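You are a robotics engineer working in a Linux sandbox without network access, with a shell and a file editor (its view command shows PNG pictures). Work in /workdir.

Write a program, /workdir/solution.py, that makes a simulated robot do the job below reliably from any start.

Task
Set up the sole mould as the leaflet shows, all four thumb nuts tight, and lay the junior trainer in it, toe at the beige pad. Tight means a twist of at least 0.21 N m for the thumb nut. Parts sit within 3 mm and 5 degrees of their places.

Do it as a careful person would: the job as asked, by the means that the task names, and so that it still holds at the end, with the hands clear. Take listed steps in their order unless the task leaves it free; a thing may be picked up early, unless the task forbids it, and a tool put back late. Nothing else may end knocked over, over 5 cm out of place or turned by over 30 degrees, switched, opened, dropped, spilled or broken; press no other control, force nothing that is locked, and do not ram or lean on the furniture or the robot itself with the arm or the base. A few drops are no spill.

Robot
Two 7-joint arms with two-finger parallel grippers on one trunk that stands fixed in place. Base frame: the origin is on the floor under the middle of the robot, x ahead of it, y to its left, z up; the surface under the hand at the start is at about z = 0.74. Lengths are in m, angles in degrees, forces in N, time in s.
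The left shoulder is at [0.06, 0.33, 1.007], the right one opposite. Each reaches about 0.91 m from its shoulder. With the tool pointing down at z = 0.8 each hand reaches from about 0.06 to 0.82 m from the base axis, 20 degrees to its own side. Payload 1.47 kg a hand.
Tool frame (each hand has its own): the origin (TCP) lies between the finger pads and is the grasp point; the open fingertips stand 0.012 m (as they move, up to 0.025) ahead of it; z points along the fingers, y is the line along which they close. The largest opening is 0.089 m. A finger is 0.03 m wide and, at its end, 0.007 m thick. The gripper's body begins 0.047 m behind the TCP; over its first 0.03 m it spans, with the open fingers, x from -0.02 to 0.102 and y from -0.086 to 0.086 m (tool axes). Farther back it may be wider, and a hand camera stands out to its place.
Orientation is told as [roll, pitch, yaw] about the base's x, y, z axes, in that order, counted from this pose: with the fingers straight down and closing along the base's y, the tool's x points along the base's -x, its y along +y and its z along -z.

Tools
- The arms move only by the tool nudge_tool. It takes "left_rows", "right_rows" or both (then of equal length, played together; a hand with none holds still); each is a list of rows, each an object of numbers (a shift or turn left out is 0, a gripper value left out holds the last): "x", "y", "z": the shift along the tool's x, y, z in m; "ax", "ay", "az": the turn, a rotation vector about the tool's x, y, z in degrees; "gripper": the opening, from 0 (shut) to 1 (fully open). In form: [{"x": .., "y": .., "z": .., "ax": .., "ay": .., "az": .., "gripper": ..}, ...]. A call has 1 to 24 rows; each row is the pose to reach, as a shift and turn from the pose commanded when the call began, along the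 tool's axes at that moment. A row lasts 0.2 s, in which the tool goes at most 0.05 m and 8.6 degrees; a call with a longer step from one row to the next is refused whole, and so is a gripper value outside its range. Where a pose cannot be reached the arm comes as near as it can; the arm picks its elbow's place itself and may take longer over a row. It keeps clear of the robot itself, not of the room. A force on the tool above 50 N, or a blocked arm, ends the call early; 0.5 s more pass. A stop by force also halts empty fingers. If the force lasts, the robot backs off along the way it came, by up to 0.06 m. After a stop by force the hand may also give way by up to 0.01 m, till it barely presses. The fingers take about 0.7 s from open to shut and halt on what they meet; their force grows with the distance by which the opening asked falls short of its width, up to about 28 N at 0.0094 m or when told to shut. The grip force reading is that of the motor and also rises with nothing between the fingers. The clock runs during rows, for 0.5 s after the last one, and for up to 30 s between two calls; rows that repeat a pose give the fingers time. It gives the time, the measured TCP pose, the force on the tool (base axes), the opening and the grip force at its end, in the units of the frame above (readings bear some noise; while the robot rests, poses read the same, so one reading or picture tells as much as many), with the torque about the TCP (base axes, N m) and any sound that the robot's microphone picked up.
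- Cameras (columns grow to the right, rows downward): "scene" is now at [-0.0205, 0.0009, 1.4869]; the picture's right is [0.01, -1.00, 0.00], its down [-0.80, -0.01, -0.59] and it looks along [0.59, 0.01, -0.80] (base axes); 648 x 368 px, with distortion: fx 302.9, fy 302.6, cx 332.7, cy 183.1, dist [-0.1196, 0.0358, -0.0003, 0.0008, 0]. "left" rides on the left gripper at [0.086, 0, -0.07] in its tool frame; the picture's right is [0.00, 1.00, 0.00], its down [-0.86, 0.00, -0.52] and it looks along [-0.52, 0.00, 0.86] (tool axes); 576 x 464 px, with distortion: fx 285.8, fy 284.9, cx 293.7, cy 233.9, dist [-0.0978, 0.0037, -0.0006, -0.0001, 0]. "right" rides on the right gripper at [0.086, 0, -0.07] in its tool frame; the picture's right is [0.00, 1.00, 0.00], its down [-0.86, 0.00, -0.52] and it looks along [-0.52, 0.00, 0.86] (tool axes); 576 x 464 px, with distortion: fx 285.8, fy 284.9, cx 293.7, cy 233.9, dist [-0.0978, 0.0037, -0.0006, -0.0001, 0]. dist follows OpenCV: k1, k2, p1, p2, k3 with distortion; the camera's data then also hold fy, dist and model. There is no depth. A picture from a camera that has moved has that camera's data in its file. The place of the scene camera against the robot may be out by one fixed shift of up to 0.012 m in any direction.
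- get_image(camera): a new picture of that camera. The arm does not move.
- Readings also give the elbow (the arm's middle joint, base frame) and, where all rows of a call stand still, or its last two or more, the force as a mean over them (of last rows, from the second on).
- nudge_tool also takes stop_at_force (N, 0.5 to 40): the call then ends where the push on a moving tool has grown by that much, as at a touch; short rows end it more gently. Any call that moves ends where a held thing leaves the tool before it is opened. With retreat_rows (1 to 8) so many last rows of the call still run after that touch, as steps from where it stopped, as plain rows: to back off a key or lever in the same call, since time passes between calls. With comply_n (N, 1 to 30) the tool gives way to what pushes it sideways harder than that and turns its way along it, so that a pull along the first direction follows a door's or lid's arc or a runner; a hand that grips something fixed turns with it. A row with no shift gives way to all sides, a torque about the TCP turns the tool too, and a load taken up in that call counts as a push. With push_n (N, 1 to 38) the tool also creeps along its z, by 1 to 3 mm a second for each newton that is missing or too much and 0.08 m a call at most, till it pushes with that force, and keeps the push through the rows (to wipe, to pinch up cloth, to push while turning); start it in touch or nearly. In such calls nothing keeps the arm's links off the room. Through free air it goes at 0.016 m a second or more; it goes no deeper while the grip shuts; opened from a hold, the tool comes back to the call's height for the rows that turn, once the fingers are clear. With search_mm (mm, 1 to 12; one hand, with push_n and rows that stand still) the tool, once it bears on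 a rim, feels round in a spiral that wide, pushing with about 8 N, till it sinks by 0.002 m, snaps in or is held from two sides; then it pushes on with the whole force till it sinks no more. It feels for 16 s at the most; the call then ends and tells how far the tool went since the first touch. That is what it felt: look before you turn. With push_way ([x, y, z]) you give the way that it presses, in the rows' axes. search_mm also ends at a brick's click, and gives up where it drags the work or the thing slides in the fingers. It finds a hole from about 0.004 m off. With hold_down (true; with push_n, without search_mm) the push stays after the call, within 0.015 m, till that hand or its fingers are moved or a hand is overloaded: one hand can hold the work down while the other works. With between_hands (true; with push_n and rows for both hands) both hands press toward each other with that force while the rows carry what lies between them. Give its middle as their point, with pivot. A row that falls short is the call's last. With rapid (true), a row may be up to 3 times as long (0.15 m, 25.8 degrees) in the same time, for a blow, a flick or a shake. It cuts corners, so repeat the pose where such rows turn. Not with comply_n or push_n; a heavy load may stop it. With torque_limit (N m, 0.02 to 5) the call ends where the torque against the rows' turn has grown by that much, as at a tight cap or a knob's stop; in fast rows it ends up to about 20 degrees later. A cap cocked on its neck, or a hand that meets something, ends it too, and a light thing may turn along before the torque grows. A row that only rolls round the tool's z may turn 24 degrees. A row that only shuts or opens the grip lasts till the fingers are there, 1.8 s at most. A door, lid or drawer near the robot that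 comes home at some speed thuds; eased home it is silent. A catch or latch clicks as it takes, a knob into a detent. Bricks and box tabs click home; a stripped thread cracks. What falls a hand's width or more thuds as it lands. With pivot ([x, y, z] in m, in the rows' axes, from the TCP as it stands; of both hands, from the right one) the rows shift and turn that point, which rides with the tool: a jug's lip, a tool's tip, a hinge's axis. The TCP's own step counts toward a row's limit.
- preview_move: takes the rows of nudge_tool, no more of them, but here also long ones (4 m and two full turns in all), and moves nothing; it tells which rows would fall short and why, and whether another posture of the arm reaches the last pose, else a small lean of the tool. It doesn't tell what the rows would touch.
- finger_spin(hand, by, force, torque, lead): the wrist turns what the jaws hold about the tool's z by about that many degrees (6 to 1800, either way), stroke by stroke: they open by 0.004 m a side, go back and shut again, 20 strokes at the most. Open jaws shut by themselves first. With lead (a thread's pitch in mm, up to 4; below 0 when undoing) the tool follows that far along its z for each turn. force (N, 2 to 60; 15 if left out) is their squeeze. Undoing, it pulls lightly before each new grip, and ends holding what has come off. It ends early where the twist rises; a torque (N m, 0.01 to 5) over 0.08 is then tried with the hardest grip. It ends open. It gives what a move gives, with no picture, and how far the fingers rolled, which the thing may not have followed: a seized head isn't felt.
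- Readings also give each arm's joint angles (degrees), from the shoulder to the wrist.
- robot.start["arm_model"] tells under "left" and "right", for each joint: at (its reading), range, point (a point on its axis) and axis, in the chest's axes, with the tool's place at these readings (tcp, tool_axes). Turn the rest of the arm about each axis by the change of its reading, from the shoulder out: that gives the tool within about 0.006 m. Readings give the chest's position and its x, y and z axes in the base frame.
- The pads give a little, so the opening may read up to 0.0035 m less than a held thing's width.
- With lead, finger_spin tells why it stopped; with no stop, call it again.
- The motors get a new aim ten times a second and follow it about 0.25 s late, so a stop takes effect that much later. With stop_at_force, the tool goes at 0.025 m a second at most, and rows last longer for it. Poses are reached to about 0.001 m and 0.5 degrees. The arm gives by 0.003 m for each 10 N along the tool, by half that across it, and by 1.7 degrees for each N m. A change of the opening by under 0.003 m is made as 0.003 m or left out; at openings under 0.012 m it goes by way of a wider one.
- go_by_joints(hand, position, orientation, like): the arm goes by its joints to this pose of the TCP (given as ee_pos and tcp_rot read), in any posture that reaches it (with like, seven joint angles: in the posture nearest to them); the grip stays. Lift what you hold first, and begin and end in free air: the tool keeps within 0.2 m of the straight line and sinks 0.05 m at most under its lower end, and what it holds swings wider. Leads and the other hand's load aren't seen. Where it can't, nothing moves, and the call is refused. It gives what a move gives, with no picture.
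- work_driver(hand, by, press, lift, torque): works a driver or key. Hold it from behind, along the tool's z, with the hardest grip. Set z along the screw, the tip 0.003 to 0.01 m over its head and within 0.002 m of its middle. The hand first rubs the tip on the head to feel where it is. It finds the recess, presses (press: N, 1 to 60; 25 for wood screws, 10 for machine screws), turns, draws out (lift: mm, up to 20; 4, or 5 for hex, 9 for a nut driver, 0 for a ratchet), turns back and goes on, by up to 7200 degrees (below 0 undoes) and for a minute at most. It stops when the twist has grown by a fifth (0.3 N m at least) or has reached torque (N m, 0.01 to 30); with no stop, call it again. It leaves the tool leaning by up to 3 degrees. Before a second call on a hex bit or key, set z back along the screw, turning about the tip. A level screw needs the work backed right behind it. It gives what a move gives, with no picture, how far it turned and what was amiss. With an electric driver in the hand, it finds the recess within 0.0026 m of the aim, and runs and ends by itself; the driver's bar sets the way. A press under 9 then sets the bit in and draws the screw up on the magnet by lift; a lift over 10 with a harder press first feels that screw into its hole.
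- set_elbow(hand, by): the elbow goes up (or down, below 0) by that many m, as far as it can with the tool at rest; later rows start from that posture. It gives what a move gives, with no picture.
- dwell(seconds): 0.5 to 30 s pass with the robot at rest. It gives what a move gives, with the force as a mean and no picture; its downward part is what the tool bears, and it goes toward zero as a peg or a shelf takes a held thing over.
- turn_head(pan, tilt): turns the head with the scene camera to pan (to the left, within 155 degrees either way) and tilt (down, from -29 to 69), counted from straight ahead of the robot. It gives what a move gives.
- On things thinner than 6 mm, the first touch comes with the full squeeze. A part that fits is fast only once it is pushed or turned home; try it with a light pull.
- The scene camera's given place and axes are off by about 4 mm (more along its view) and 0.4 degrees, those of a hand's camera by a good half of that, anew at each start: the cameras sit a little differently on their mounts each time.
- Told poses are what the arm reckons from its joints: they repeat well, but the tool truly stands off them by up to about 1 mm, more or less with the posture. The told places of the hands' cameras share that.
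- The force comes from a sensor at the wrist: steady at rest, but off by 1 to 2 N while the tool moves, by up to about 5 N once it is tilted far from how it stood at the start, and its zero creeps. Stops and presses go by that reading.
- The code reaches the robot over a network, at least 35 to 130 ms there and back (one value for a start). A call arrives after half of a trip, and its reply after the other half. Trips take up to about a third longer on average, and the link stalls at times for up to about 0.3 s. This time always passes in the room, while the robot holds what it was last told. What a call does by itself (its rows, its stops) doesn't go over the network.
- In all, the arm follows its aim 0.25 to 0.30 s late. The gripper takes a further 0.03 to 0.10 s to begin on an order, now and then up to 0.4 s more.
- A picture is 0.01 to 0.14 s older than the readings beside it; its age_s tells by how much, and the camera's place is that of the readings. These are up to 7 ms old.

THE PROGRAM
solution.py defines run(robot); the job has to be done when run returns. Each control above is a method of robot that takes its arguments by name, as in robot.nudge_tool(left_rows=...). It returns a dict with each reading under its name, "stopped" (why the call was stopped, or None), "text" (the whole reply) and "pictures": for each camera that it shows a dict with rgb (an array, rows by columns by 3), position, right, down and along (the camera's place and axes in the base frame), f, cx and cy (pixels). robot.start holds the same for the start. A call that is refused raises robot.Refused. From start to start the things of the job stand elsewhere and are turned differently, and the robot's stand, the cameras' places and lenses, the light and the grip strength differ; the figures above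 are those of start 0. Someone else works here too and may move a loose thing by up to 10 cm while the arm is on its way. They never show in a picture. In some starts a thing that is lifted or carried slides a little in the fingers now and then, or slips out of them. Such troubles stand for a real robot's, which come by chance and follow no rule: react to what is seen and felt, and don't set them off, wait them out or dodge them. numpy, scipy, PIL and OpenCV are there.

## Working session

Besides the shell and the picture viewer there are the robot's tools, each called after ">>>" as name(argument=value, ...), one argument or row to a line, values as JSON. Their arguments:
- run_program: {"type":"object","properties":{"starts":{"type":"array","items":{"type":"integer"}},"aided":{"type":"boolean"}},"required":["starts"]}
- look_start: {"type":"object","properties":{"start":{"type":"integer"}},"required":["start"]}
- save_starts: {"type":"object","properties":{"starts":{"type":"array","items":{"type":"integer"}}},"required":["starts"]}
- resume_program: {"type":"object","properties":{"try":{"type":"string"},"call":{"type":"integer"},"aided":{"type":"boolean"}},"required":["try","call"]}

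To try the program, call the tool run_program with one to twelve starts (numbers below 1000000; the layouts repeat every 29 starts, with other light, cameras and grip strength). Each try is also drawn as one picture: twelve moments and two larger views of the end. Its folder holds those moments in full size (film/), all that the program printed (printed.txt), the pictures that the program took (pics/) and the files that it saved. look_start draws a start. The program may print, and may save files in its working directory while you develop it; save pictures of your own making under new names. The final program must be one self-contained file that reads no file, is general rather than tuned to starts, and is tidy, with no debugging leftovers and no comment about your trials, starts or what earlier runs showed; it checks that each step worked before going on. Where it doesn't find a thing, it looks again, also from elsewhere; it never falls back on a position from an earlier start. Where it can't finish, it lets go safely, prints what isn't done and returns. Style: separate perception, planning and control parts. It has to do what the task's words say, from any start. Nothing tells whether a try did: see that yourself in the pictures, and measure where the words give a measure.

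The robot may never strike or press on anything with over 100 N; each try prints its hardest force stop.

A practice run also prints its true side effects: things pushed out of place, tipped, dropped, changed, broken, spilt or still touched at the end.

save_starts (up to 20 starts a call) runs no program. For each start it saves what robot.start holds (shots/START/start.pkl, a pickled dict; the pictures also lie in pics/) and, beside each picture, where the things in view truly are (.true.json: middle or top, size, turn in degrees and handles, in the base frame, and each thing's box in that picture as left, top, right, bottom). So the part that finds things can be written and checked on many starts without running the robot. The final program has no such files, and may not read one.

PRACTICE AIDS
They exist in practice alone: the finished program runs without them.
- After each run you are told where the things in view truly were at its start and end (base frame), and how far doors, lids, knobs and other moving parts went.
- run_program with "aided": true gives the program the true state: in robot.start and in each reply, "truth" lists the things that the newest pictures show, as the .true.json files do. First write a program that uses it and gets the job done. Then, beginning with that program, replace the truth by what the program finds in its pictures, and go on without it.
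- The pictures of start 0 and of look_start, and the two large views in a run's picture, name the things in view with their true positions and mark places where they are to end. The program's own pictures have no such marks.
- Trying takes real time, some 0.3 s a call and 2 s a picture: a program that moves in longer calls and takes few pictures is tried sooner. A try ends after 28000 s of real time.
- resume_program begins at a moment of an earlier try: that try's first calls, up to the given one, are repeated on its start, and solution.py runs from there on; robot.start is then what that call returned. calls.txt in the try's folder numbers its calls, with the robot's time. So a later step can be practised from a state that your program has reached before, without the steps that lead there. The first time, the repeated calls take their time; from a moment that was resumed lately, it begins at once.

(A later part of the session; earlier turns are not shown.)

```bash
cd /workdir; cat dev/parts/c_perception.py
```

```text
# ======================================================================================
# Perception
# ======================================================================================

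# Colours as ranges of (warmth, greenness, brightness): log ratios against the table's colour.
COLOURS = {
    "brown": ((0.95, 1.8), (-0.5, -0.17), (-1.6, -0.2)),
    "steel": ((0.25, 0.66), (-0.07, 0.07), (-0.5, 1.0)),
    "grey": ((0.24, 0.5), (-0.1, 0.04), (-0.55, 0.3)),
    "beige": ((0.58, 0.95), (-0.03, 0.13), (-0.15, 0.8)),
    "yellow": ((1.1, 3.2), (0.22, 1.2), (0.02, 0.8)),
    "brass": ((0.8, 3.2), (0.12, 1.2), (-0.55, 0.8)),
    "last": ((0.3, 0.72), (0.04, 0.2), (-0.05, 0.9)),
    "dark": ((0.17, 0.6), (-0.14, 0.05), (-1.7, -0.25)),
    "wood": ((0.62, 1.2), (-0.11, 0.04), (-0.7, 0.15)),
    "paper": ((0.25, 0.62), (-0.08, 0.08), (-0.05, 1.0)),
    "table": ((-0.2, 0.15), (-0.08, 0.08), (-0.8, 0.4)),
}
GLOSSY = ("steel", "brass", "last", "beige", "paper")


class View:
    """One picture of a hand camera, with the camera's pose and what the gripper hides."""

    def __init__(self, picture, opening, mount=np.eye(4), table_colour=None):
        axes = np.column_stack([picture[name] for name in ("right", "down", "along")])
        self.told = make_pose(picture["position"], Rotation.from_matrix(axes).as_matrix())
        self.pose = self.told @ mount
        self.focal = np.array([picture["f"], picture.get("fy", picture["f"])])
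        self.centre = np.array([picture["cx"], picture["cy"]])
        self.distortion = np.array(picture.get("dist", np.zeros(5)), float)
        self.image = cv2.GaussianBlur(np.asarray(picture["rgb"], np.float32), (0, 0), 0.6)
        self.free = self._not_gripper(opening)
        self.table_colour = self._table_colour() if table_colour is None else table_colour
        red, green, blue = cv2.split(np.log((cv2.GaussianBlur(self.image, (0, 0), 0.6) + 1) / self.table_colour))
        self.tone = np.dstack([red - blue, green - (red + blue) / 2, green])
        self.masks = {}

    def _not_gripper(self, opening):
        lens = make_pose(CAMERA_PLACE, turn((0, -CAMERA_PITCH, 0)) @ turn((0, 0, 90)))
        hidden = np.zeros(self.image.shape[:2], np.uint8)
        for box in finger_boxes(opening):
            corners = apply(inverse(lens), list(itertools.product(*box.T)))
            corners[:, 2] = np.maximum(corners[:, 2], np.linalg.norm(corners[:, :2], axis=1) / 1.55)
            cv2.fillConvexPoly(hidden, cv2.convexHull(self._pixels(corners).round().astype(np.int32)), 1)
        hidden[int(self.centre[1] + 0.665 * self.focal[1]):] = 1
        hidden[0] = hidden[:, 0] = hidden[:, -1] = 1
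        return 1 - cv2.dilate(hidden, np.ones((11, 11), np.uint8))

    def _table_colour(self):
        red, green, blue = cv2.split(self.image + 1)
        table = (self.free > 0) & (blue > 1.15 * red) & (blue < 1.8 * red) & (blue > 1.03 * green) & (green > 60)
        return np.median(self.image[table if table.sum() > 500 else self.free > 0] + 1, axis=0)

    def _pixels(self, local):
        depth = np.maximum(local[..., 2], 1e-4)
        x, y = local[..., 0] / depth, local[..., 1] / depth
        k1, k2, p1, p2, k3 = self.distortion
        r2 = x * x + y * y
        gain = 1 + r2 * (k1 + r2 * (k2 + r2 * k3))
        bent = np.stack([x * gain + 2 * p1 * x * y + p2 * (r2 + 2 * x * x),
                         y * gain + p1 * (r2 + 2 * y * y) + 2 * p2 * x * y], -1)
        return np.where((r2 < 2.6)[..., None], bent * self.focal + self.centre, -99.0)

    def project(self, points):
        return self._pixels((points - self.pose[:3, 3]) @ self.pose[:3, :3])

    def shows(self, points):
        return sample(self.free, self.project(points), cv2.INTER_NEAREST) > 0

    def mask(self, colour):
        if colour not in self.masks:
            inside = cv2.inRange(self.tone, *np.array(COLOURS[colour]).T.copy())
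            if colour in GLOSSY:
                inside |= cv2.inRange(self.image, (225, 225, 225), (256, 256, 256))
            self.masks[colour] = (inside & self.free).astype(np.float32)
        return self.masks[colour]

    def match_edges(self, points, tangents, reach):
        """For each model point, the picture's edge across it: (found, normal, offset in pixels)."""
        pixels = self.project(points)
        along = unit(self.project(points + 1e-4 * tangents) - pixels)
        normal = along[:, ::-1] * (1, -1)
        steps = np.arange(-reach - 1, reach + 1.01, 0.25)
        line = pixels[:, None] + normal[:, None] * steps[:, None]
        profile = sum(sample(self.image, line + k * along[:, None], cv2.INTER_CUBIC) for k in (-1, 0, 1)) / 3
        slope = np.linalg.norm(profile[:, 4:] - profile[:, :-4], axis=2)
        before, here, after, steps = slope[:, :-2], slope[:, 1:-1], slope[:, 2:], steps[3:-3]
        merit = np.minimum(here, 25) * np.exp(-0.85 * (steps / reach) ** 2) * ((here >= before) & (here > after))
        best = np.arange(len(points)), merit.argmax(1)
        bend = np.minimum(before[best] - 2 * here[best] + after[best], -1e-6)
        offset = steps[best[1]] + np.clip(0.125 * (before[best] - after[best]) / bend, -0.25, 0.25)
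        return self.shows(points) & (merit[best] > 0) & (here[best] > 7), normal, offset

    def edge_equations(self, edges, pose, reach):
        """Matched model points, the change of their offsets as they move, offsets and weights."""
        points = apply(pose, edges[:, :3])
        found, normal, offset = self.match_edges(points, edges[:, 3:] @ pose[:3, :3].T, reach)
        points, normal, offset = points[found], normal[found], offset[found]
        pixels = self.project(points)
        slopes = np.column_stack([((self.project(points + step) - pixels) * normal).sum(1) / 1e-5
                                  for step in np.eye(3) * 1e-5])
        weight = (np.abs(slopes).max(1, initial=0) < 1e5) / np.sqrt(1 + (4 * offset / reach) ** 2) / (0.6 * reach)
        return points, slopes, offset, weight


@dataclass(eq=False)
class Sighting:
    """A thing, its pose, and how well the pictures bear that out."""
    shape: Shape
    pose: np.ndarray
    support: float = 0.0      # share of its visible edges that the picture has
    shown: float = 0.0        # share of its edges that is in view

    @property
    def place(self):
        return self.pose[:3, 3]

    def room(self, points):
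        return self.shape.room(apply(inverse(self.pose), points))


def motion_rows(points, slopes, frame):
    """How edge offsets follow a shift (mm) and turn (degrees) of the points in the given frame."""
    local, slopes = apply(inverse(frame), points), slopes @ frame[:3, :3]
    return np.hstack([slopes * MM, np.cross(local, slopes) * np.radians(1)])


def motion_pose(motion):
    return make_pose(motion[:3] * MM, turn(motion[3:]))


def fit_pose(shape, pose, views, spread, frame=None, start=None, reaches=(5, 4, 3, 2, 1.5, 1.5), aloft=False):
    """Moves a pose until the shape's edges lie on those of the pictures.

    The spread says how far it may go (mm, then degrees) along and about the axes of the frame.
    """
    frame = pose @ make_pose(UP * shape.top) if frame is None else frame
    local, spread = inverse(frame) @ pose, np.asarray(spread, float)
    motion = np.zeros(6) if start is None else np.array(start, float)
    for reach in reaches:
        moved = frame @ motion_pose(motion)
        rows, targets = [np.diag(1 / spread)], [-motion / spread]
        for view in views:
            edges = shape.edges_from(apply(inverse(moved @ local), view.pose[:3, 3]), aloft)
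            points, slopes, offset, weight = view.edge_equations(edges, moved @ local, reach)
            rows.append(motion_rows(points, slopes, make_pose(moved[:3, 3], frame[:3, :3])) * weight[:, None])
            targets.append(offset * weight)
        motion += np.linalg.lstsq(np.vstack(rows), np.concatenate(targets), rcond=None)[0]
    return judge(shape, frame @ motion_pose(motion) @ local, views)


def judge(shape, pose, views):
    """How well the pictures bear out the shape at this pose, by its edges and its colour."""
    face = apply(pose, shape.face)
    rim = np.arange(len(shape.edges)) < shape.rim_count
    hits, seen, coloured, shown = np.zeros(len(rim)), np.zeros(len(rim)), [], 0.0
    for view in views:
        edges = shape.edges_from(apply(inverse(pose), view.pose[:3, 3]))
        points = apply(pose, edges[:, :3])
        found, _, offset = view.match_edges(points, edges[:, 3:] @ pose[:3, :3].T, 2)
        hits += found & (np.abs(offset) < 0.8)
        seen += view.shows(points)
        shown = max(shown, view.shows(points).mean())
        coloured.append(sample(view.mask(shape.colour), view.project(face))[view.shows(face)])
    coloured = np.concatenate(coloured)
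    if not seen[rim].any() or not len(coloured):
        return Sighting(shape, pose)
    support = hits[rim].sum() / seen[rim].sum()
    if seen[~rim].sum() >= 5:
        support = 0.6 * support + 0.4 * hits[~rim].sum() / seen[~rim].sum()
    return Sighting(shape, pose, support * min(1.0, coloured.mean() / 0.6), shown)


def level_grid(low, high, cell, z):
    xs, ys = (np.arange(low[k], high[k], cell) for k in (0, 1))
    return np.dstack(np.meshgrid(xs, ys) + (np.full((len(ys), len(xs)), z),))


class Overhead:
    """A picture redrawn as seen from above on a level plane, as colour and edge-direction layers."""

    def __init__(self, view, colour, z, low, high, cell):
        self.low, self.cell = np.asarray(low, float), cell
        counts = np.ceil((np.asarray(high) - low) / cell).astype(int)
        corner = self.low - cell / 4
        pixels = view.project(level_grid(corner, corner + (counts - 0.25) * cell, cell / 2, z))
        image = cv2.GaussianBlur(sample(view.image, pixels), (0, 0), 0.8)
        free = sample(view.free, pixels, cv2.INTER_NEAREST).astype(np.float32)
        dx, dy = (cv2.Sobel(image, cv2.CV_32F, *order) / 8 for order in ((1, 0), (0, 1)))
        strength = (dx * dx + dy * dy).sum(2) + 40
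        inner = cv2.erode(free, np.ones((7, 7), np.uint8))
        layers = np.dstack([sample(view.mask(colour), pixels) + 0.25 * (1 - free),
                            inner * (dx * dx - dy * dy).sum(2) / strength,
                            inner * (2 * dx * dy).sum(2) / strength])
        self.layers = cv2.GaussianBlur(cv2.resize(layers, tuple(counts), interpolation=cv2.INTER_AREA), (0, 0), 0.7)

    def template(self, shape, yaw):
        half = int(shape.radius / self.cell) + 4
        rotation = turn(UP * yaw)[:2, :2]
        face = np.zeros((2 * half + 1, 2 * half + 1), np.uint8)
        cv2.fillPoly(face, [np.round((line @ rotation.T * MM / self.cell + half) * 16).astype(np.int32)
                            for line in [shape.outline] + shape.holes], 1, shift=4)
        around = cv2.dilate(face, np.ones((5, 5), np.uint8)) - face
        template = np.zeros(face.shape + (3,), np.float32)
        template[..., 0] = face / face.sum() - 0.7 * around / around.sum()
        edges = shape.edges[np.abs(shape.edges[:, 2] - shape.top) < 0.011]
        columns, rows = np.round(edges[:, :2] @ rotation.T / self.cell + half).astype(int).T
        angle = 2 * (np.arctan2(edges[:, 4], edges[:, 3]) + np.radians(yaw + 90))
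        np.add.at(template[..., 1], (rows, columns), np.cos(angle) / len(edges))
        np.add.at(template[..., 2], (rows, columns), np.sin(angle) / len(edges))
        return template

    def best_places(self, shape, count):
        """The best matches of the shape's top face, as (score, x, y, yaw)."""
        span = 360 / shape.symmetry if shape.symmetry else 1
        yaws = np.linspace(0, span, int(span / np.degrees(2.2 * self.cell / shape.radius)) + 1, endpoint=False)
        score, angle = np.full(self.layers.shape[:2], -1.0, np.float32), np.zeros(self.layers.shape[:2])
        for yaw in yaws:
            template = self.template(shape, yaw)
            padded = cv2.copyMakeBorder(self.layers, *[len(template) // 2] * 4, cv2.BORDER_CONSTANT)
            match = cv2.matchTemplate(padded, template, cv2.TM_CCORR)
            angle[match > score] = yaw
            score = np.maximum(score, match)
        places = []
        while len(places) < count and score.max() > 0.65:
            row, column = np.unravel_index(score.argmax(), score.shape)
            places.append((score.max(), *(self.low + np.array([column, row]) * self.cell), angle[row, column]))
            cv2.circle(score, (int(column), int(row)), int(0.014 / self.cell), -1.0, -1)
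        return places


ON_TABLE = (20, 20, 0.4, 0.3, 0.3, 20)
ON_RAILS = (20, 20, 12, 12, 12, 20)
GOOD_SUPPORT = 0.7
SURE_SUPPORT = 0.9
WIDE_REACHES = (9, 7, 5, 4, 3, 2, 1.5, 1.5)


def settle(shape, pose, views):
    """Fits a thing that lies about at this pose; a plate is tried askew as well."""
    if not shape.tilts:
        return fit_pose(shape, pose, views, ON_TABLE)
    starts = [(0, 0, 0, 0, 0, 0), (0, 0, -12, 0, 0, 0)]
    starts += [(0, 0, 0, x, y, 0) for x, y in ((9, 0), (-9, 0), (0, 9), (0, -9))]
    eye, middle = views[0].pose[:3, 3], apply(pose, UP * shape.top)
    sightings = []
    for start in starts:
        along_ray = (middle - eye) / (middle - eye)[2] * start[2]
        start = np.r_[along_ray @ pose[:3, :3], start[3:]]
        sightings.append(fit_pose(shape, pose, views, ON_RAILS, start=start, reaches=WIDE_REACHES))
    return max(sightings, key=lambda sighting: sighting.support)


def patches(shape, view, z, near, within, known):
    """Boxes on the level z round patches of the shape's colour that no known thing accounts for."""
    cell = 0.004
    grid = level_grid(near - within - shape.radius, near + within + shape.radius, cell, z)
    coloured = sample(view.mask(shape.colour), view.project(grid)) > 0.5
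    for thing in known:
        coloured[coloured] = thing.room(grid[coloured] * (1, 1, 0) + UP * TABLE_Z) > 0
    labels = cv2.connectedComponents(cv2.dilate(coloured.astype(np.uint8), np.ones((3, 3), np.uint8)))[1]
    least = 0.3 * cv2.contourArea(shape.outline.astype(np.float32)) * (MM / cell) ** 2
    margin = 0.012 + np.linalg.norm(shape.face[:, :2].mean(0))
    for label in np.nonzero(np.bincount(labels[coloured]) > least)[0]:
        places = grid[coloured & (labels == label), :2]
        yield places.min(0) - margin, places.max(0) + margin


def detect(shape, view, count=1, near=None, within=0.42, floor=TABLE_Z, known=(), least=GOOD_SUPPORT):
    """Finds up to so many things of this shape that stand on the floor, best first."""
    floor = floor + (0.012 if shape.tilts else 0.0)
    near = view.pose[:2, 3] if near is None else np.asarray(near)[:2]
    cell = np.clip(shape.radius / 32, 0.0012, 0.004)
    places = []
    for low, high in patches(shape, view, floor + shape.top, near, within, known):
        places += Overhead(view, shape.colour, floor + shape.top, low, high, cell).best_places(shape, count + 1)
    sightings = [settle(shape, flat_pose(x, y, floor, yaw), [view])
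                 for _, x, y, yaw in sorted(places, reverse=True)[:count + 2]]
    return distinct([s for s in sightings if s.support > least and s.shown > 0.55
                     and np.linalg.norm(s.place[:2] - near) < within
                     and not any(overlap(s, thing) for thing in known)])[:count]


def overlap(first, second):
    """Whether two sightings claim the same space."""
    small, large = sorted((first, second), key=lambda sighting: sighting.shape.extent)
    return np.mean(large.room(apply(small.pose, small.shape.face * (1, 1, 0.3))) < 0.5) > 0.35


def distinct(sightings):
    """Of sightings that claim the same space, keeps the best."""
    kept = []
    for sighting in sorted(sightings, key=lambda s: -s.support * (0.6 + 0.4 * s.shown)):
        if not any(overlap(sighting, other) for other in kept):
            kept.append(sighting)
    return kept


def calibrate(views, mould_pose):
    """From views of the mould at several turns of the hand: the camera's mounting error and the mould."""
    frame = flat_pose(*mould_pose[:2, 3], TABLE_Z, yaw_of(mould_pose))
    starts = [(x, y, 0, 0, 0, 0) for x, y in itertools.product((-6, -2, 2, 6), repeat=2)]
    apparent = []
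    for view in views:
        view.pose = view.told
        fits = [fit_pose(MOULD, frame, [view], (20, 20, 4, 0.1, 0.1, 2), start=start, reaches=(5, 4, 3, 2))
                for start in starts]
        apparent.append(inverse(view.pose) @ max(fits, key=lambda fit: fit.support).pose)
    spread = np.array([3, 3, 3, 0.3, 0.3, 0.3, 10, 10, 0.7, 0.05, 0.05, 3])
    motion = np.zeros(12)
    for reach in (2, 2, 2, 1.5, 1.5, 1.5):
        pose = frame @ motion_pose(motion[6:])
        rows, targets = [np.diag(1 / spread)], [-motion / spread]
        for view, seen in zip(views, apparent):
            view.pose = view.told @ motion_pose(motion[:6])
            matched = view.pose @ seen
            points, slopes, offset, weight = view.edge_equations(MOULD.edges, matched, reach)
            offset += (slopes * (points - apply(pose @ inverse(matched), points))).sum(1)
            both = np.hstack([-motion_rows(points, slopes, view.pose), motion_rows(points, slopes, pose)])
            rows.append(both * weight[:, None])
            targets.append(offset * weight)
        motion += np.linalg.lstsq(np.vstack(rows), np.concatenate(targets), rcond=None)[0]
    for view in views:
        view.pose = view.told @ motion_pose(motion[:6])
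    ways = [judge(MOULD, frame @ motion_pose(motion[6:]) @ flat_pose(0, 0, 0, yaw), views) for yaw in (0, 180)]
    return motion_pose(motion[:6]), max(ways, key=lambda way: way.support)


def votes(views, colour, grid, known=()):
    """For each point of a grid, the share of the views that see it in this colour."""
    seen = sum(view.shows(grid).astype(float) for view in views)
    share = sum(sample(view.mask(colour), view.project(grid)) for view in views) / np.maximum(seen, 1)
    for thing in known:
        share[thing.room(grid * (1, 1, 0) + UP * TABLE_Z) < 2] = 0
    return share


def find_leaflet(views, mould):
    """The leaflet's board, which hides the table beyond the mould and leans back from its foot."""
    local = level_grid((-0.6, 0.185), (0.6, 0.4), 0.004, 0.0)
    grid = apply(mould.pose, local)
    hidden = (votes(views, "table", grid) < 0.3).astype(np.uint8)
    labels = cv2.connectedComponents(cv2.morphologyEx(hidden, cv2.MORPH_OPEN, np.ones((13, 13), np.uint8)))[1]
    paper = np.bincount(labels.ravel(), (votes(views, "paper", grid) * (labels > 0)).ravel())
    if paper.max() < 300:
        return []
    board = labels == paper.argmax()
    columns = np.nonzero(board.any(0))[0]
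    foot = local[board.argmax(0)[columns], columns, :2]
    dx, dy, x, y = cv2.fitLine(foot.astype(np.float32), cv2.DIST_L1, 0, 0.001, 0.001).ravel()
    ends = foot[np.abs(foot[:, 1] - y - (foot[:, 0] - x) * dy / dx) < 0.02, 0]
    middle = (ends.min() + ends.max()) / 2
    hinge = flat_pose(middle, y + (middle - x) * dy / dx, 0, np.degrees(np.arctan(dy / dx)))
    pose = mould.pose @ hinge @ make_pose(rotation=turn((LEAFLET_SLOPE, 0, 0))) @ flat_pose(0, 0.16, 0)
    return [Sighting(Shape("leaflet", "paper", 6, oblong(0, 0, np.ptp(ends) / MM + 16, 330)), pose)]


def find_rails(views, grid, known):
    """The wooden rails that the clamp plates may lie on."""
    wood = (votes(views, "wood", grid + UP * 0.01, known) > 0.4).astype(np.uint8)
    rails = []
    for contour in cv2.findContours(wood, cv2.RETR_EXTERNAL, cv2.CHAIN_APPROX_SIMPLE)[0]:
        if cv2.contourArea(contour) > 12:
            outline = grid[contour[:, 0, 1], contour[:, 0, 0], :2]
            middle = outline.mean(0)
            shape = Shape("rail", "wood", 12, oblong(0, 0, 10, 10), bulk=[((outline - middle) / MM, 12)])
            rails.append(Sighting(shape, flat_pose(*middle, TABLE_Z)))
    return rails


def best_fit(fits):
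    """The first of the fits that is sure, or else the best of them."""
    tried = []
    for fit in fits:
        tried.append(fit)
        if fit.support > SURE_SUPPORT:
            break
    return max(tried, key=lambda fit: fit.support)


def find_held(shape, expected, tool, view):
    """The pose of a thing between the fingers, where it may have slid or swung along the pads."""
    pads = tool @ make_pose((0, 0, 0.018))
    slides = itertools.product((0, 5, -5), (0, 5, -5, 10), (0, 7, -7, 15, -15, 25, -25))
    starts = sorted(((x, 0, z, 0, swing, 0) for x, z, swing in slides), key=np.linalg.norm)
    return best_fit(fit_pose(shape, expected, [view], (5, 0.8, 5, 0.8, 10, 1.5), pads, start, WIDE_REACHES, aloft=True)
                    for start in starts)


def find_near(shape, expected, view, rise):
    """The pose of a thing that was let go at this pose, and may have stayed higher up or askew."""
    starts = [(0, 0, 0, 0, 0, 0), (0, 0, rise / MM, 0, 0, 0)]
    starts += [(0, 0, rise / MM / 2, x, y, 0) for x, y in ((0, 0), (8, 0), (-8, 0), (0, 8), (0, -8))]
    return best_fit(fit_pose(shape, expected, [view], spread, start=start, reaches=WIDE_REACHES)
                    for spread, some in (((2, 2, 1, 0.5, 0.5, 3), starts[:1]), ((5, 5, 8, 8, 8, 8), starts))
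                    for start in some)


class Scene:
    """What is known of the table and of the things on it."""

    def __init__(self, views, moulds):
        self.moulds = {hand: mould.pose for hand, mould in moulds.items()}     # as each hand measures it
        mould = moulds[HANDS[0]]
        self.fixtures = [mould] + find_leaflet(views, mould)
        self.loose, self.fitted = [], {}
        self.take_in(views)
        self.grid = level_grid((0.3, -0.7), (1.0, 0.7), 0.004, TABLE_Z)
        self.rails = find_rails(views, self.grid, self.things)
        self.table = votes(views, "table", self.grid) > 0.3
        for thing in self.loose:
            self.table |= thing.room(self.grid) < 6

    @property
    def things(self):
        return self.fixtures + self.loose + list(self.fitted.values())

    def obstacles(self, without=None):
        return [thing for thing in self.things + self.rails if thing is not without]

    def missing(self, shape):
        return STOCK[shape] - sum(thing.shape is shape for thing in self.things)

    def take_in(self, views, near=None, within=0.42):
        """Looks in the pictures for whatever is not accounted for."""
        for shape in STOCK:
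            found, count = [], self.missing(shape)
            for view in views:
                if sum(s.support > SURE_SUPPORT and s.shown > 0.9 for s in found) < count:
                    found = distinct(found + detect(shape, view, count, near, within, known=self.things))
            self.loose += found[:count]

    def check_up(self, view, target):
        """Brings the loose things round the target up to date, and forgets those that have gone."""
        for thing in list(self.loose):
            shape = thing.shape
            face = apply(thing.pose, shape.face)
            if np.linalg.norm(thing.place - target.place) > 0.12 + shape.extent or view.shows(face).mean() < 0.5:
                continue
            askew = shape.tilts or tilt_of(thing.pose) > 2
            fit = fit_pose(shape, thing.pose, [view], ON_RAILS if askew else ON_TABLE, reaches=WIDE_REACHES)
            if thing is target and fit.support < SURE_SUPPORT:
                others = [other for other in self.things if other is not thing]
                fit = best_fit([fit] + detect(shape, view, 1, thing.place, 0.125, known=others))
            bare = sample(view.mask("table"), view.project(face))[view.shows(face)].mean()
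            if fit.support > (GOOD_SUPPORT if thing is target else SURE_SUPPORT):
                thing.pose = fit.pose
            elif thing is target or bare > 0.4:
                self.loose.remove(thing)
```

```bash
cd /workdir; cat dev/parts/d_kin.py dev/parts/e_planner.py dev/parts/f_control.py; cat dev/t4.py dev/t2.py dev/exp2.py dev/truth.py
```

```text
# ======================================================================================
# Planning
# ======================================================================================

SHOULDERS = {"left": np.array([0.06, 0.33, 1.007]), "right": np.array([0.06, -0.33, 1.007])}
UPPER_ARM, FOREARM = 0.2977, 0.3512
WRIST_BACK, WRIST_ASIDE = 0.247, 0.076      # the wrist's middle, from the TCP
REACH = 0.641                               # of the wrist's middle, from the shoulder


def lean_of(pose):
    """The level rotation vector that takes a tool pointing straight down to this direction."""
    axis = np.cross(-UP, pose[:3, 2])
    return unit(axis) * np.degrees(np.arctan2(np.linalg.norm(axis), -pose[2, 2]))


def wrist_of(hand, position, along):
    """The wrist's middle from the shoulder, and the direction across the tool away from the shoulder."""
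    flange = position - WRIST_BACK * along - SHOULDERS[hand]
    outward = unit(flange - (flange * along).sum(-1, keepdims=True) * along)
    return flange - WRIST_ASIDE * outward, outward


def posture(hand, poses):
    """For tool poses: the arm's stretch (m), the wrist's bend and its roll (0 with the camera outward)."""
    across, along, position = poses[..., :3, 0], poses[..., :3, 2], poses[..., :3, 3]
    wrist, outward = wrist_of(hand, position, along)
    stretch = np.linalg.norm(wrist, axis=-1)
    corner = np.arccos(np.clip((FOREARM ** 2 + stretch ** 2 - UPPER_ARM ** 2) / (2 * FOREARM * stretch), -1, 1))
    bend = np.degrees(np.arctan2((wrist * outward).sum(-1), (wrist * along).sum(-1)) - corner) - 12.7
    roll = np.degrees(np.arctan2((np.cross(outward, across) * along).sum(-1), (outward * across).sum(-1)))
    return stretch, bend, roll


def tool_pose(hand, position, lean=np.zeros(3), roll=0.0):
    along = turn(lean) @ -UP
    across = turn(along * roll) @ wrist_of(hand, np.asarray(position), along)[1]
    return make_pose(position, np.column_stack([across, np.cross(along, across), along]))


def within_reach(hand, pose):
    """The pose, drawn level toward the shoulder as far as the arm needs."""
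    wrist = wrist_of(hand, pose[:3, 3], pose[:3, 2])[0]
    excess = np.linalg.norm(wrist[:2]) - np.sqrt((REACH + 0.003) ** 2 - wrist[2] ** 2)
    return shifted(pose, -unit(wrist * (1, 1, 0)) * max(excess, 0))


def sweep(hand, stops, roll, step=0.042, angle=7.5):
    """Rows through the stops, along which the wrist goes on from this roll without crossing its seam."""
    marks = []
    for before, stop in zip(stops[:1] + stops, stops):
        plain = posture(hand, stop)[2]
        roll = roll + wrap(plain - roll) if gap(before, stop)[1] < 15 else plain
        marks.append(np.r_[stop[:3, 3], lean_of(stop), roll])
    rows = []
    for start, end in itertools.pairwise(marks):
        def poses(count):
            return [tool_pose(hand, mark[:3], mark[3:6], mark[6]) for mark in np.linspace(start, end, count + 1)]

        pace = max((np.array(gap(*pair)) / (step, angle)).max() for pair in itertools.pairwise(poses(6)))
        rows += [within_reach(hand, pose) for pose in poses(int(6 * pace) + 1)[1:]]
    return rows


def camera_above(x, y, height, heading):
    """A tool pose in which the free part of the picture looks straight down on (x, y)."""
    rotation = turn(UP * heading) @ turn((0, -15, 0)) @ np.diag([1.0, -1.0, -1.0])
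    return make_pose(np.array([x, y, TABLE_Z + height]) - rotation @ CAMERA_PLACE, rotation)


def camera_toward(hand, point, distance, roll, lean):
    """A tool pose with the point amid the free part of the picture; a lean lifts the camera's side."""
    rotation = tool_pose(hand, point, roll=roll)[:3, :3] @ turn((0, lean, 0))
    sight = CAMERA_PLACE + distance * turn((0, -15, 0)) @ UP
    return make_pose(point - rotation @ sight, rotation)


LEANS = (0, 8, -8, 16, -16, 24, -24, 32, -32, 40, -40, 48, -48, 55, -55)
HOVER = 0.007           # above the guides, where a thing is lined up
LIFT = 0.04             # straight up from where it lay
LEAST_ROOM = 1.4
RELEASE = 0.006         # the fingers open by this much to let go


@dataclass(eq=False)
class Grip:
    pose: np.ndarray        # of the tool, in the thing's frame
    width: float
    lean: float
    cost: float


@cache
def grips(shape):
    """All ways to hold a shape: at each site, either way round, leaning about the line of closing."""
    outline = along_outline(shape.bulk[-1][0], 0, 0.5)[:, :3]
    pad = np.array([(x, 0, z) for x in range(-15, 16) for z in range(-39, 1)]) * MM
    found = []
    for site, side, lean in itertools.product(shape.sites, (-90, 90), LEANS):
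        frame = flat_pose(site.x * MM, site.y * MM, site.low * MM, site.heading + side)
        rotation = turn((0, lean, 0)) @ HAND_DOWN
        along, _, height = rotation @ pad.T
        depth = shape.top - site.low * MM
        touching = along[height - height.min() <= depth]
        x, y, _ = apply(inverse(frame), outline).T
        between = y[(np.abs(x) <= np.ptp(touching) / 2) & (np.abs(y) <= site.span * MM / 2)]
        tip = np.array([-(touching.min() + touching.max()) / 2, (between.min() + between.max()) / 2, -height.min()])
        pose = frame @ make_pose(tip - rotation[:, 2] * fingertip(np.ptp(between)), rotation)
        found.append(Grip(pose, np.ptp(between), lean, site.handicap + (lean / 30) ** 2 * (1 + 0.01 / depth)))
    return found


def strain(hand, poses, rise):
    """How awkward tool poses are, with the way straight up from them; infinite if out of reach."""
    stretch, bend, roll = posture(hand, poses)
    stretch = np.maximum(stretch, posture(hand, make_pose(UP * rise) @ poses)[0])
    cost = 0.8 * (roll / 160) ** 4 + 25 * np.maximum(stretch - 0.625, 0)
    return np.where((stretch < REACH) & (bend > 12) & (np.abs(roll) < 160), cost, np.inf)


def room_for(points, obstacles):
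    """The least room (mm) between the points and the table or any obstacle."""
    least = min(FAR, 3 * (points[:, 2].min() - TABLE_Z) / MM)
    low, high = points.min(0), points.max(0)
    for thing in obstacles:
        reach = thing.shape.extent + FAR * MM
        top = thing.place[2] + thing.shape.top + 0.07 + reach * np.linalg.norm(thing.pose[2, :2])
        if low[2] < top and (low[:2] - reach < thing.place[:2]).all() and (thing.place[:2] < high[:2] + reach).all():
            least = min(least, thing.room(points[points[:, 2] < top]).min())
    return least


def crowding(room):
    return 0.5 * max(4.5 - room, 0) if room >= LEAST_ROOM else np.inf


def take_room(scene, thing, tool, width):
    """The cost of reaching down to a thing among its neighbours, and the best opening for it."""
    shut = room_for(apply(tool, gripper_points(width)), scene.obstacles(without=thing))
    choices = []
    for extra, handicap in ((0.015, 0.0), (0.010, 0.3), (0.007, 0.6)):
        opening = min(width + extra, FULL_OPENING)
        room = min(shut, room_for(apply(tool, gripper_points(opening)), scene.obstacles()))
        choices.append((crowding(room) + handicap, opening))
        if room >= min(shut, 4.5):
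            break
    return min(choices)


def put_room(scene, thing, tool, width):
    """The cost of letting go with the tool at this pose."""
    return crowding(min(room_for(apply(tool, gripper_points(opening)), scene.obstacles(without=thing))
                        for opening in (width, width + RELEASE)))


def cheapest(costs, extra_cost):
    """The index with the least sum of its cost and its extra cost, which is worked out sparingly."""
    best = np.inf, None
    for index in np.argsort(costs):
        if costs[index] >= best[0]:
            break
        best = min(best, (costs[index] + extra_cost(index), index), key=lambda pair: pair[0])
    return best


@dataclass(eq=False)
class Plan:
    """How one hand takes a thing to a seat."""
    hand: str
    thing: Sighting
    grip: Grip
    pick: np.ndarray        # the tool's pose as it takes the thing
    opening: float
    seat: Seat
    goal: np.ndarray        # the thing's pose in the seat
    cost: float


def plan_grip(scene, hand, thing, grip, goals, begin):
    """The best plan with this one grip, or None."""
    picks = np.array(thing.shape.alike(thing.pose)) @ grip.pose
    costs = strain(hand, picks, LIFT) + np.abs(posture(hand, picks)[2] - begin) / 400
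    pick_cost, pick = cheapest(costs, lambda k: take_room(scene, thing, picks[k], grip.width)[0])
    if pick is None:
        return None
    puts = np.array([goal for _, goal in goals]) @ grip.pose
    costs = strain(hand, puts, goals[0][0].entry + HOVER)
    costs += np.abs(posture(hand, puts)[2] - posture(hand, picks[pick])[2]) / 400
    put_cost, put = cheapest(costs, lambda k: put_room(scene, thing, puts[k], grip.width))
    if put is None:
        return None
    opening = take_room(scene, thing, picks[pick], grip.width)[1]
    return Plan(hand, thing, grip, picks[pick], opening, *goals[put], grip.cost + pick_cost + put_cost)


def plan_direct(scene, things, seats, rolls, barred=()):
    """The best way to take one of the things to one of the seats; rolls holds the hands on offer."""
    shape = seats[0].shape
    tools = np.array([grip.pose for grip in grips(shape)])[:, None]
    choices, bounds, plans = [], [], {}
    for hand in rolls:
        goals = [(seat, goal) for seat in seats for goal in shape.alike(scene.moulds[hand] @ seat.pose)]
        put = strain(hand, np.array([goal for _, goal in goals]) @ tools, seats[0].entry + HOVER).min(1)
        for thing in things:
            pick = strain(hand, np.array(shape.alike(thing.pose)) @ tools, LIFT).min(1)
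            for grip, cost in zip(grips(shape), pick + put):
                if (hand, thing, grip) not in barred:
                    choices.append((hand, thing, grip, goals, rolls[hand]))
                    bounds.append(grip.cost + cost)

    def surplus(index):
        plans[index] = plan_grip(scene, *choices[index])
        return plans[index].cost - bounds[index] if plans[index] else np.inf

    return plans.get(cheapest(bounds, surplus)[1])


def free_spots(scene, thing, near):
    """Places on the table with room for the thing however it is turned, the best first."""
    cell = scene.grid[0, 1, 0] - scene.grid[0, 0, 0]
    free = scene.table.copy()
    for other in scene.obstacles(without=thing):
        free &= other.room(scene.grid) > 2
    free = cv2.copyMakeBorder(free.astype(np.uint8), 1, 1, 1, 1, cv2.BORDER_CONSTANT)
    spare = cv2.distanceTransform(free, cv2.DIST_L2, 5)[1:-1, 1:-1] * cell - thing.shape.extent
    cost = np.linalg.norm(scene.grid[..., :2] - near[:2], axis=2) + 5 * np.maximum(0.03 - spare, 0)
    cost[spare < 0] = np.inf
    while np.isfinite(cost).any():
        spot = scene.grid[np.unravel_index(cost.argmin(), cost.shape)]
        yield spot
        cost[np.linalg.norm(scene.grid - spot, axis=2) < 0.06] = np.inf


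def table_seat(scene, shape, spot, yaw):
    return Seat(shape, inverse(scene.moulds[HANDS[0]]) @ flat_pose(*spot, yaw))


def plan_relay(scene, thing, seats, rolls, barred=()):
    """A plan that lays the thing on the table so that it can be taken to a seat from there."""
    shape, lies = thing.shape, thing.pose
    yaws = np.arange(0, 360 / (shape.symmetry or 360), 30)
    for spot in itertools.islice(free_spots(scene, thing, scene.fixtures[0].place - (0.06, 0, 0)), 8):
        plans = []
        for yaw in yaws:
            first = plan_direct(scene, [thing], [table_seat(scene, shape, spot, yaw)], rolls, barred)
            thing.pose = flat_pose(*spot, yaw)
            onward = first and plan_direct(scene, [thing], seats, rolls)
            thing.pose = lies
            if onward:
                first.cost = 0.6 * first.cost + onward.cost + 3
                plans.append(first)
        if plans:
            return min(plans, key=lambda plan: plan.cost)
    return None


def plan_transfer(scene, seats, rolls, barred):
    """The next move toward filling the seats: straight there, or by way of the table if that is better."""
    things = [thing for thing in scene.loose if thing.shape is seats[0].shape]
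    plans = [plan_direct(scene, things, seats, rolls, barred)]
    if not plans[0] or plans[0].cost > 9:
        plans += [plan_relay(scene, thing, seats, rolls, barred) for thing in things]
    return min(filter(None, plans), key=lambda plan: plan.cost, default=None)


def route(hand, start, goal, roll, points, obstacles):
    """Rows from start to goal that rise as far as the points on the tool need to pass over everything."""
    for z in np.arange(min(start[2, 3], goal[2, 3]), TABLE_Z + 0.36, 0.012):
        over = [within_reach(hand, raised(pose, max(z - pose[2, 3], 0))) for pose in (start, goal)]
        if all(room_for(apply(row, points), obstacles) > 36 for row in over + sweep(hand, over, roll)):
            break
    return sweep(hand, [start, over[0], over[0], over[1], over[1], goal], roll)


@dataclass
class Strokes:
    """How a hand turns a nut: its grip, the heading at which a stroke begins, and the stroke's length."""
    hand: str
    grip: Grip
    heading: float
    length: float


def plan_strokes(scene, seat):
    """The hand and lean that turn the nut in this seat in the longest strokes."""
    headings, plans = np.arange(360, -360, -15), []
    for hand, grip in itertools.product(HANDS, grips(NUT)[:len(LEANS)]):
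        tools = np.array([scene.moulds[hand] @ seat.pose @ flat_pose(0, 0, 0, yaw) @ grip.pose for yaw in headings])
        free = np.isfinite(strain(hand, tools, 0.02)) & (np.abs(posture(hand, tools)[2]) < 145)
        if abs(grip.lean) > 40 or free.sum() < 10:
            continue
        for k in np.nonzero(free[:24])[0]:
            low = raised(tools[k], (NUT_DOWN - THREAD_START) * MM)
            free[k::24] = np.isfinite(put_room(scene, scene.fitted[seat], low, grip.width + 0.004))
        for first in range(24):
            length = min(30 * ((np.argmin(np.r_[free[first:], False]) - 1) // 2), 270)
            if length >= 60:
                plans.append((grip.cost + 240 / length, Strokes(hand, grip, headings[first], length)))
    return min(plans, key=lambda pair: pair[0], default=(0, None))[1]


# ======================================================================================
# Control
# ======================================================================================

ROW_NAMES = ("x", "y", "z", "ax", "ay", "az")
MOST_ROWS = 24


class Arm:
    """One arm with its gripper and camera."""

    def __init__(self, robot, hand):
        self.robot, self.hand, self.readings = robot, hand, robot.start
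        self.aim = self.pose          # the pose last commanded
        self.mount = np.eye(4)        # the camera's true pose against its told one
        self.table_colour = None

    def reading(self, name):
        return np.asarray(self.readings[f"{self.hand}_{name}"], float)

    @property
    def pose(self):
        rotation = Rotation.from_euler("xyz", self.reading("tcp_rot"), degrees=True).as_matrix()
        return make_pose(self.reading("ee_pos"), rotation @ HAND_DOWN)

    @property
    def opening(self):
        return float(self.reading("gripper_width"))

    @property
    def roll(self):
        """The wrist's roll, counted on the same side of its seam as the last joint."""
        joint = self.reading("joint angles")[6] * (-1 if self.hand == "left" else 1)
        return joint + wrap(posture(self.hand, self.aim)[2] - joint)

    def _rows(self, poses, opening=None):
        steps = [inverse(self.aim) @ pose for pose in poses]
        grip = {} if opening is None else {"gripper": float(np.clip(opening / FULL_OPENING, 0, 1))}
        rows = [dict(zip(ROW_NAMES, np.r_[step[:3, 3], turn_vector(step)].tolist()), **grip) for step in steps]
        return {f"{self.hand}_rows": rows}

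    def follow(self, poses, opening=None, **options):
        """Plays the poses as rows and tells whether the tool got to the last."""
        for first in range(0, len(poses), MOST_ROWS):
            batch = poses[first:first + MOST_ROWS]
            self.readings = self.robot.nudge_tool(**self._rows(batch, opening), **options)
            distance, angle = gap(self.pose, batch[-1])
            if self.readings["stopped"] or distance > 0.004 or angle > 2.5:
                self.aim = self.pose
                return False
            self.aim = blend(batch[-1], self.pose, 0.5)
        return True

    def move(self, *goals, opening=None, **options):
        return self.follow(sweep(self.hand, [self.aim, *goals], self.roll), opening, **options)

    def look(self):
        picture = self.robot.get_image(camera=self.hand)["pictures"][self.hand]
        return View(picture, self.opening, self.mount, self.table_colour)


from t2 import *
for run in sys.argv[1:]:
    s=int(run.split('start')[1]); V,M=load(run); t=time.time()
    sv=[v for n,h,v in V if n=='survey']
    sc=Scene(sv,{'left':M,'right':M}); print('scene %.1fs'%(time.time()-t),{sh.name:sc.missing(sh) for sh in STOCK if sc.missing(sh)})
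    for x in [x for x in sc.loose if x.shape is TRAINER]: print('   ',x.shape.name,'%.2f %.2f'%(x.support,x.shown),tr(x,s))
    for f in sc.fixtures[1:]: print('leaflet',apply(inverse(M.pose)@f.pose,[0,-.16,0])*1000,np.ptp(f.shape.outline,axis=0))
    pickle.dump(sc,open(f'/workdir/tmp/scene{s}.pkl','wb'))
    im=np.zeros(sc.table.shape+(3,),np.uint8); im[sc.table]=(120,80,40)
    for o in sc.obstacles(): im[o.room(sc.grid)<1]=(0,128,255) if o.shape.name=='rail' else (200,200,200)
    ims=globals().setdefault('ims',[]); ims.append(cv2.resize(im.transpose(1,0,2)[::-1,::-1],None,fx=2,fy=2,interpolation=0))
cv2.imwrite('/workdir/tmp/a.png',mont(ims,2))
from t_det import *; from mont import mont
np.set_printoptions(precision=2,suppress=True,linewidth=160)
def load(run,say=True):
    L=pickle.load(open(f'/workdir/runs/{run}/views.pkl','rb'))
    V=[(n,h,View(p,r[h+'_gripper_width'])) for n,h,p,r,t in L]
    m=max((x for n,h,v in V[2:3] for x in detect(MOULD,v,least=.4)),key=lambda s:s.support*s.shown).pose
    for hand in HANDS:
        t=time.time()
        mount,M=calibrate([v for n,h,v in V if h==hand and n!='park' and judge(MOULD,m,[v]).shown>0.6],m)
        if say: print(hand,mount[:3,3]*1000,turn_vector(mount),M.place*1000,round(yaw_of(M.pose),2),round(M.support,3),'%.1fs'%(time.time()-t))
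        for n,h,v in V:
            if h==hand: v.pose=v.told@mount
    return V,M
def tr(S,s):
    T=[t for t in truth(s) if NAMES.get(t['name']) is S.shape]
    if not T: return ''
    c=apply(S.pose,UP*S.shape.top/2); t=min(T,key=lambda t:np.linalg.norm(c-t['centre']))
    p=360/max(1,S.shape.symmetry)
    return '%s %.1f tilt %.1f/%s'%((c-t['centre'])*1000,(yaw_of(S.pose)-t['yaw']+p/2)%p-p/2,tilt_of(S.pose),t['tilt'])
if __name__=='__main__':
  for run in sys.argv[1:]: load(run)
import pickle, time
np.set_printoptions(precision=2,suppress=True,linewidth=160)
def run(robot):
    t0=time.time()
    A={h:Arm(robot,h) for h in HANDS}; LOG=[]
    def look(a,name):
        r=robot.get_image(camera=a.hand); p=r['pictures'][a.hand]
        LOG.append((name,a.hand,p,{k:v for k,v in a.readings.items() if k not in('pictures','truth')},r.get('truth')))
        print(name,a.hand,a.readings['time'],(a.pose[:3,3]-a.aim[:3,3])*1000,np.array(posture(a.hand,a.aim)),a.reading('joint angles'),a.reading('elbow'))
        return View(p,a.opening)
    S=[x for h in HANDS for x in detect(MOULD,View(robot.start['pictures'][h],FULL_OPENING))]
    m=S[0].pose
    side={'left':1,'right':-1}
    A['right'].move(camera_above('right',0.6,-0.5,0.38,-90))
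    for h in HANDS:
        a=A[h]; s=side[h]
        for y in (0.52,0.32,0.12):
            print(a.move(camera_above(h,0.6,s*y+0.03,0.38,90*s))); look(a,'survey')
        for roll in (-140,-45,45,140)[::-s]:
            T=tool_pose(h,m[:3,3]+[-0.02,0,0.17],roll=roll); print(a.move(T)); look(a,'cal')
        print(a.move(tool_pose(h,[0.3,s*0.5,1.02],roll=0))); look(a,'park')
        a.readings=robot.set_elbow(hand=h,by=0.2); print(a.readings['text'][-300:],a.reading('joint angles'),a.reading('elbow'),a.readings['time'])
    pickle.dump(LOG,open('views.pkl','wb')); print('real',time.time()-t0,time.time())
import json, pickle, numpy as np
def truth(s):
    out=[]
    for c in ('scene','left','right'):
        for t in json.load(open(f'/workdir/shots/{s}/pics/000_{c}.true.json'))['things']:
            if not any(o['name']==t['name'] and o.get('centre')==t.get('centre') for o in out): out.append(t)
    return out
def start(s): return pickle.load(open(f'/workdir/shots/{s}/start.pkl','rb'))
```

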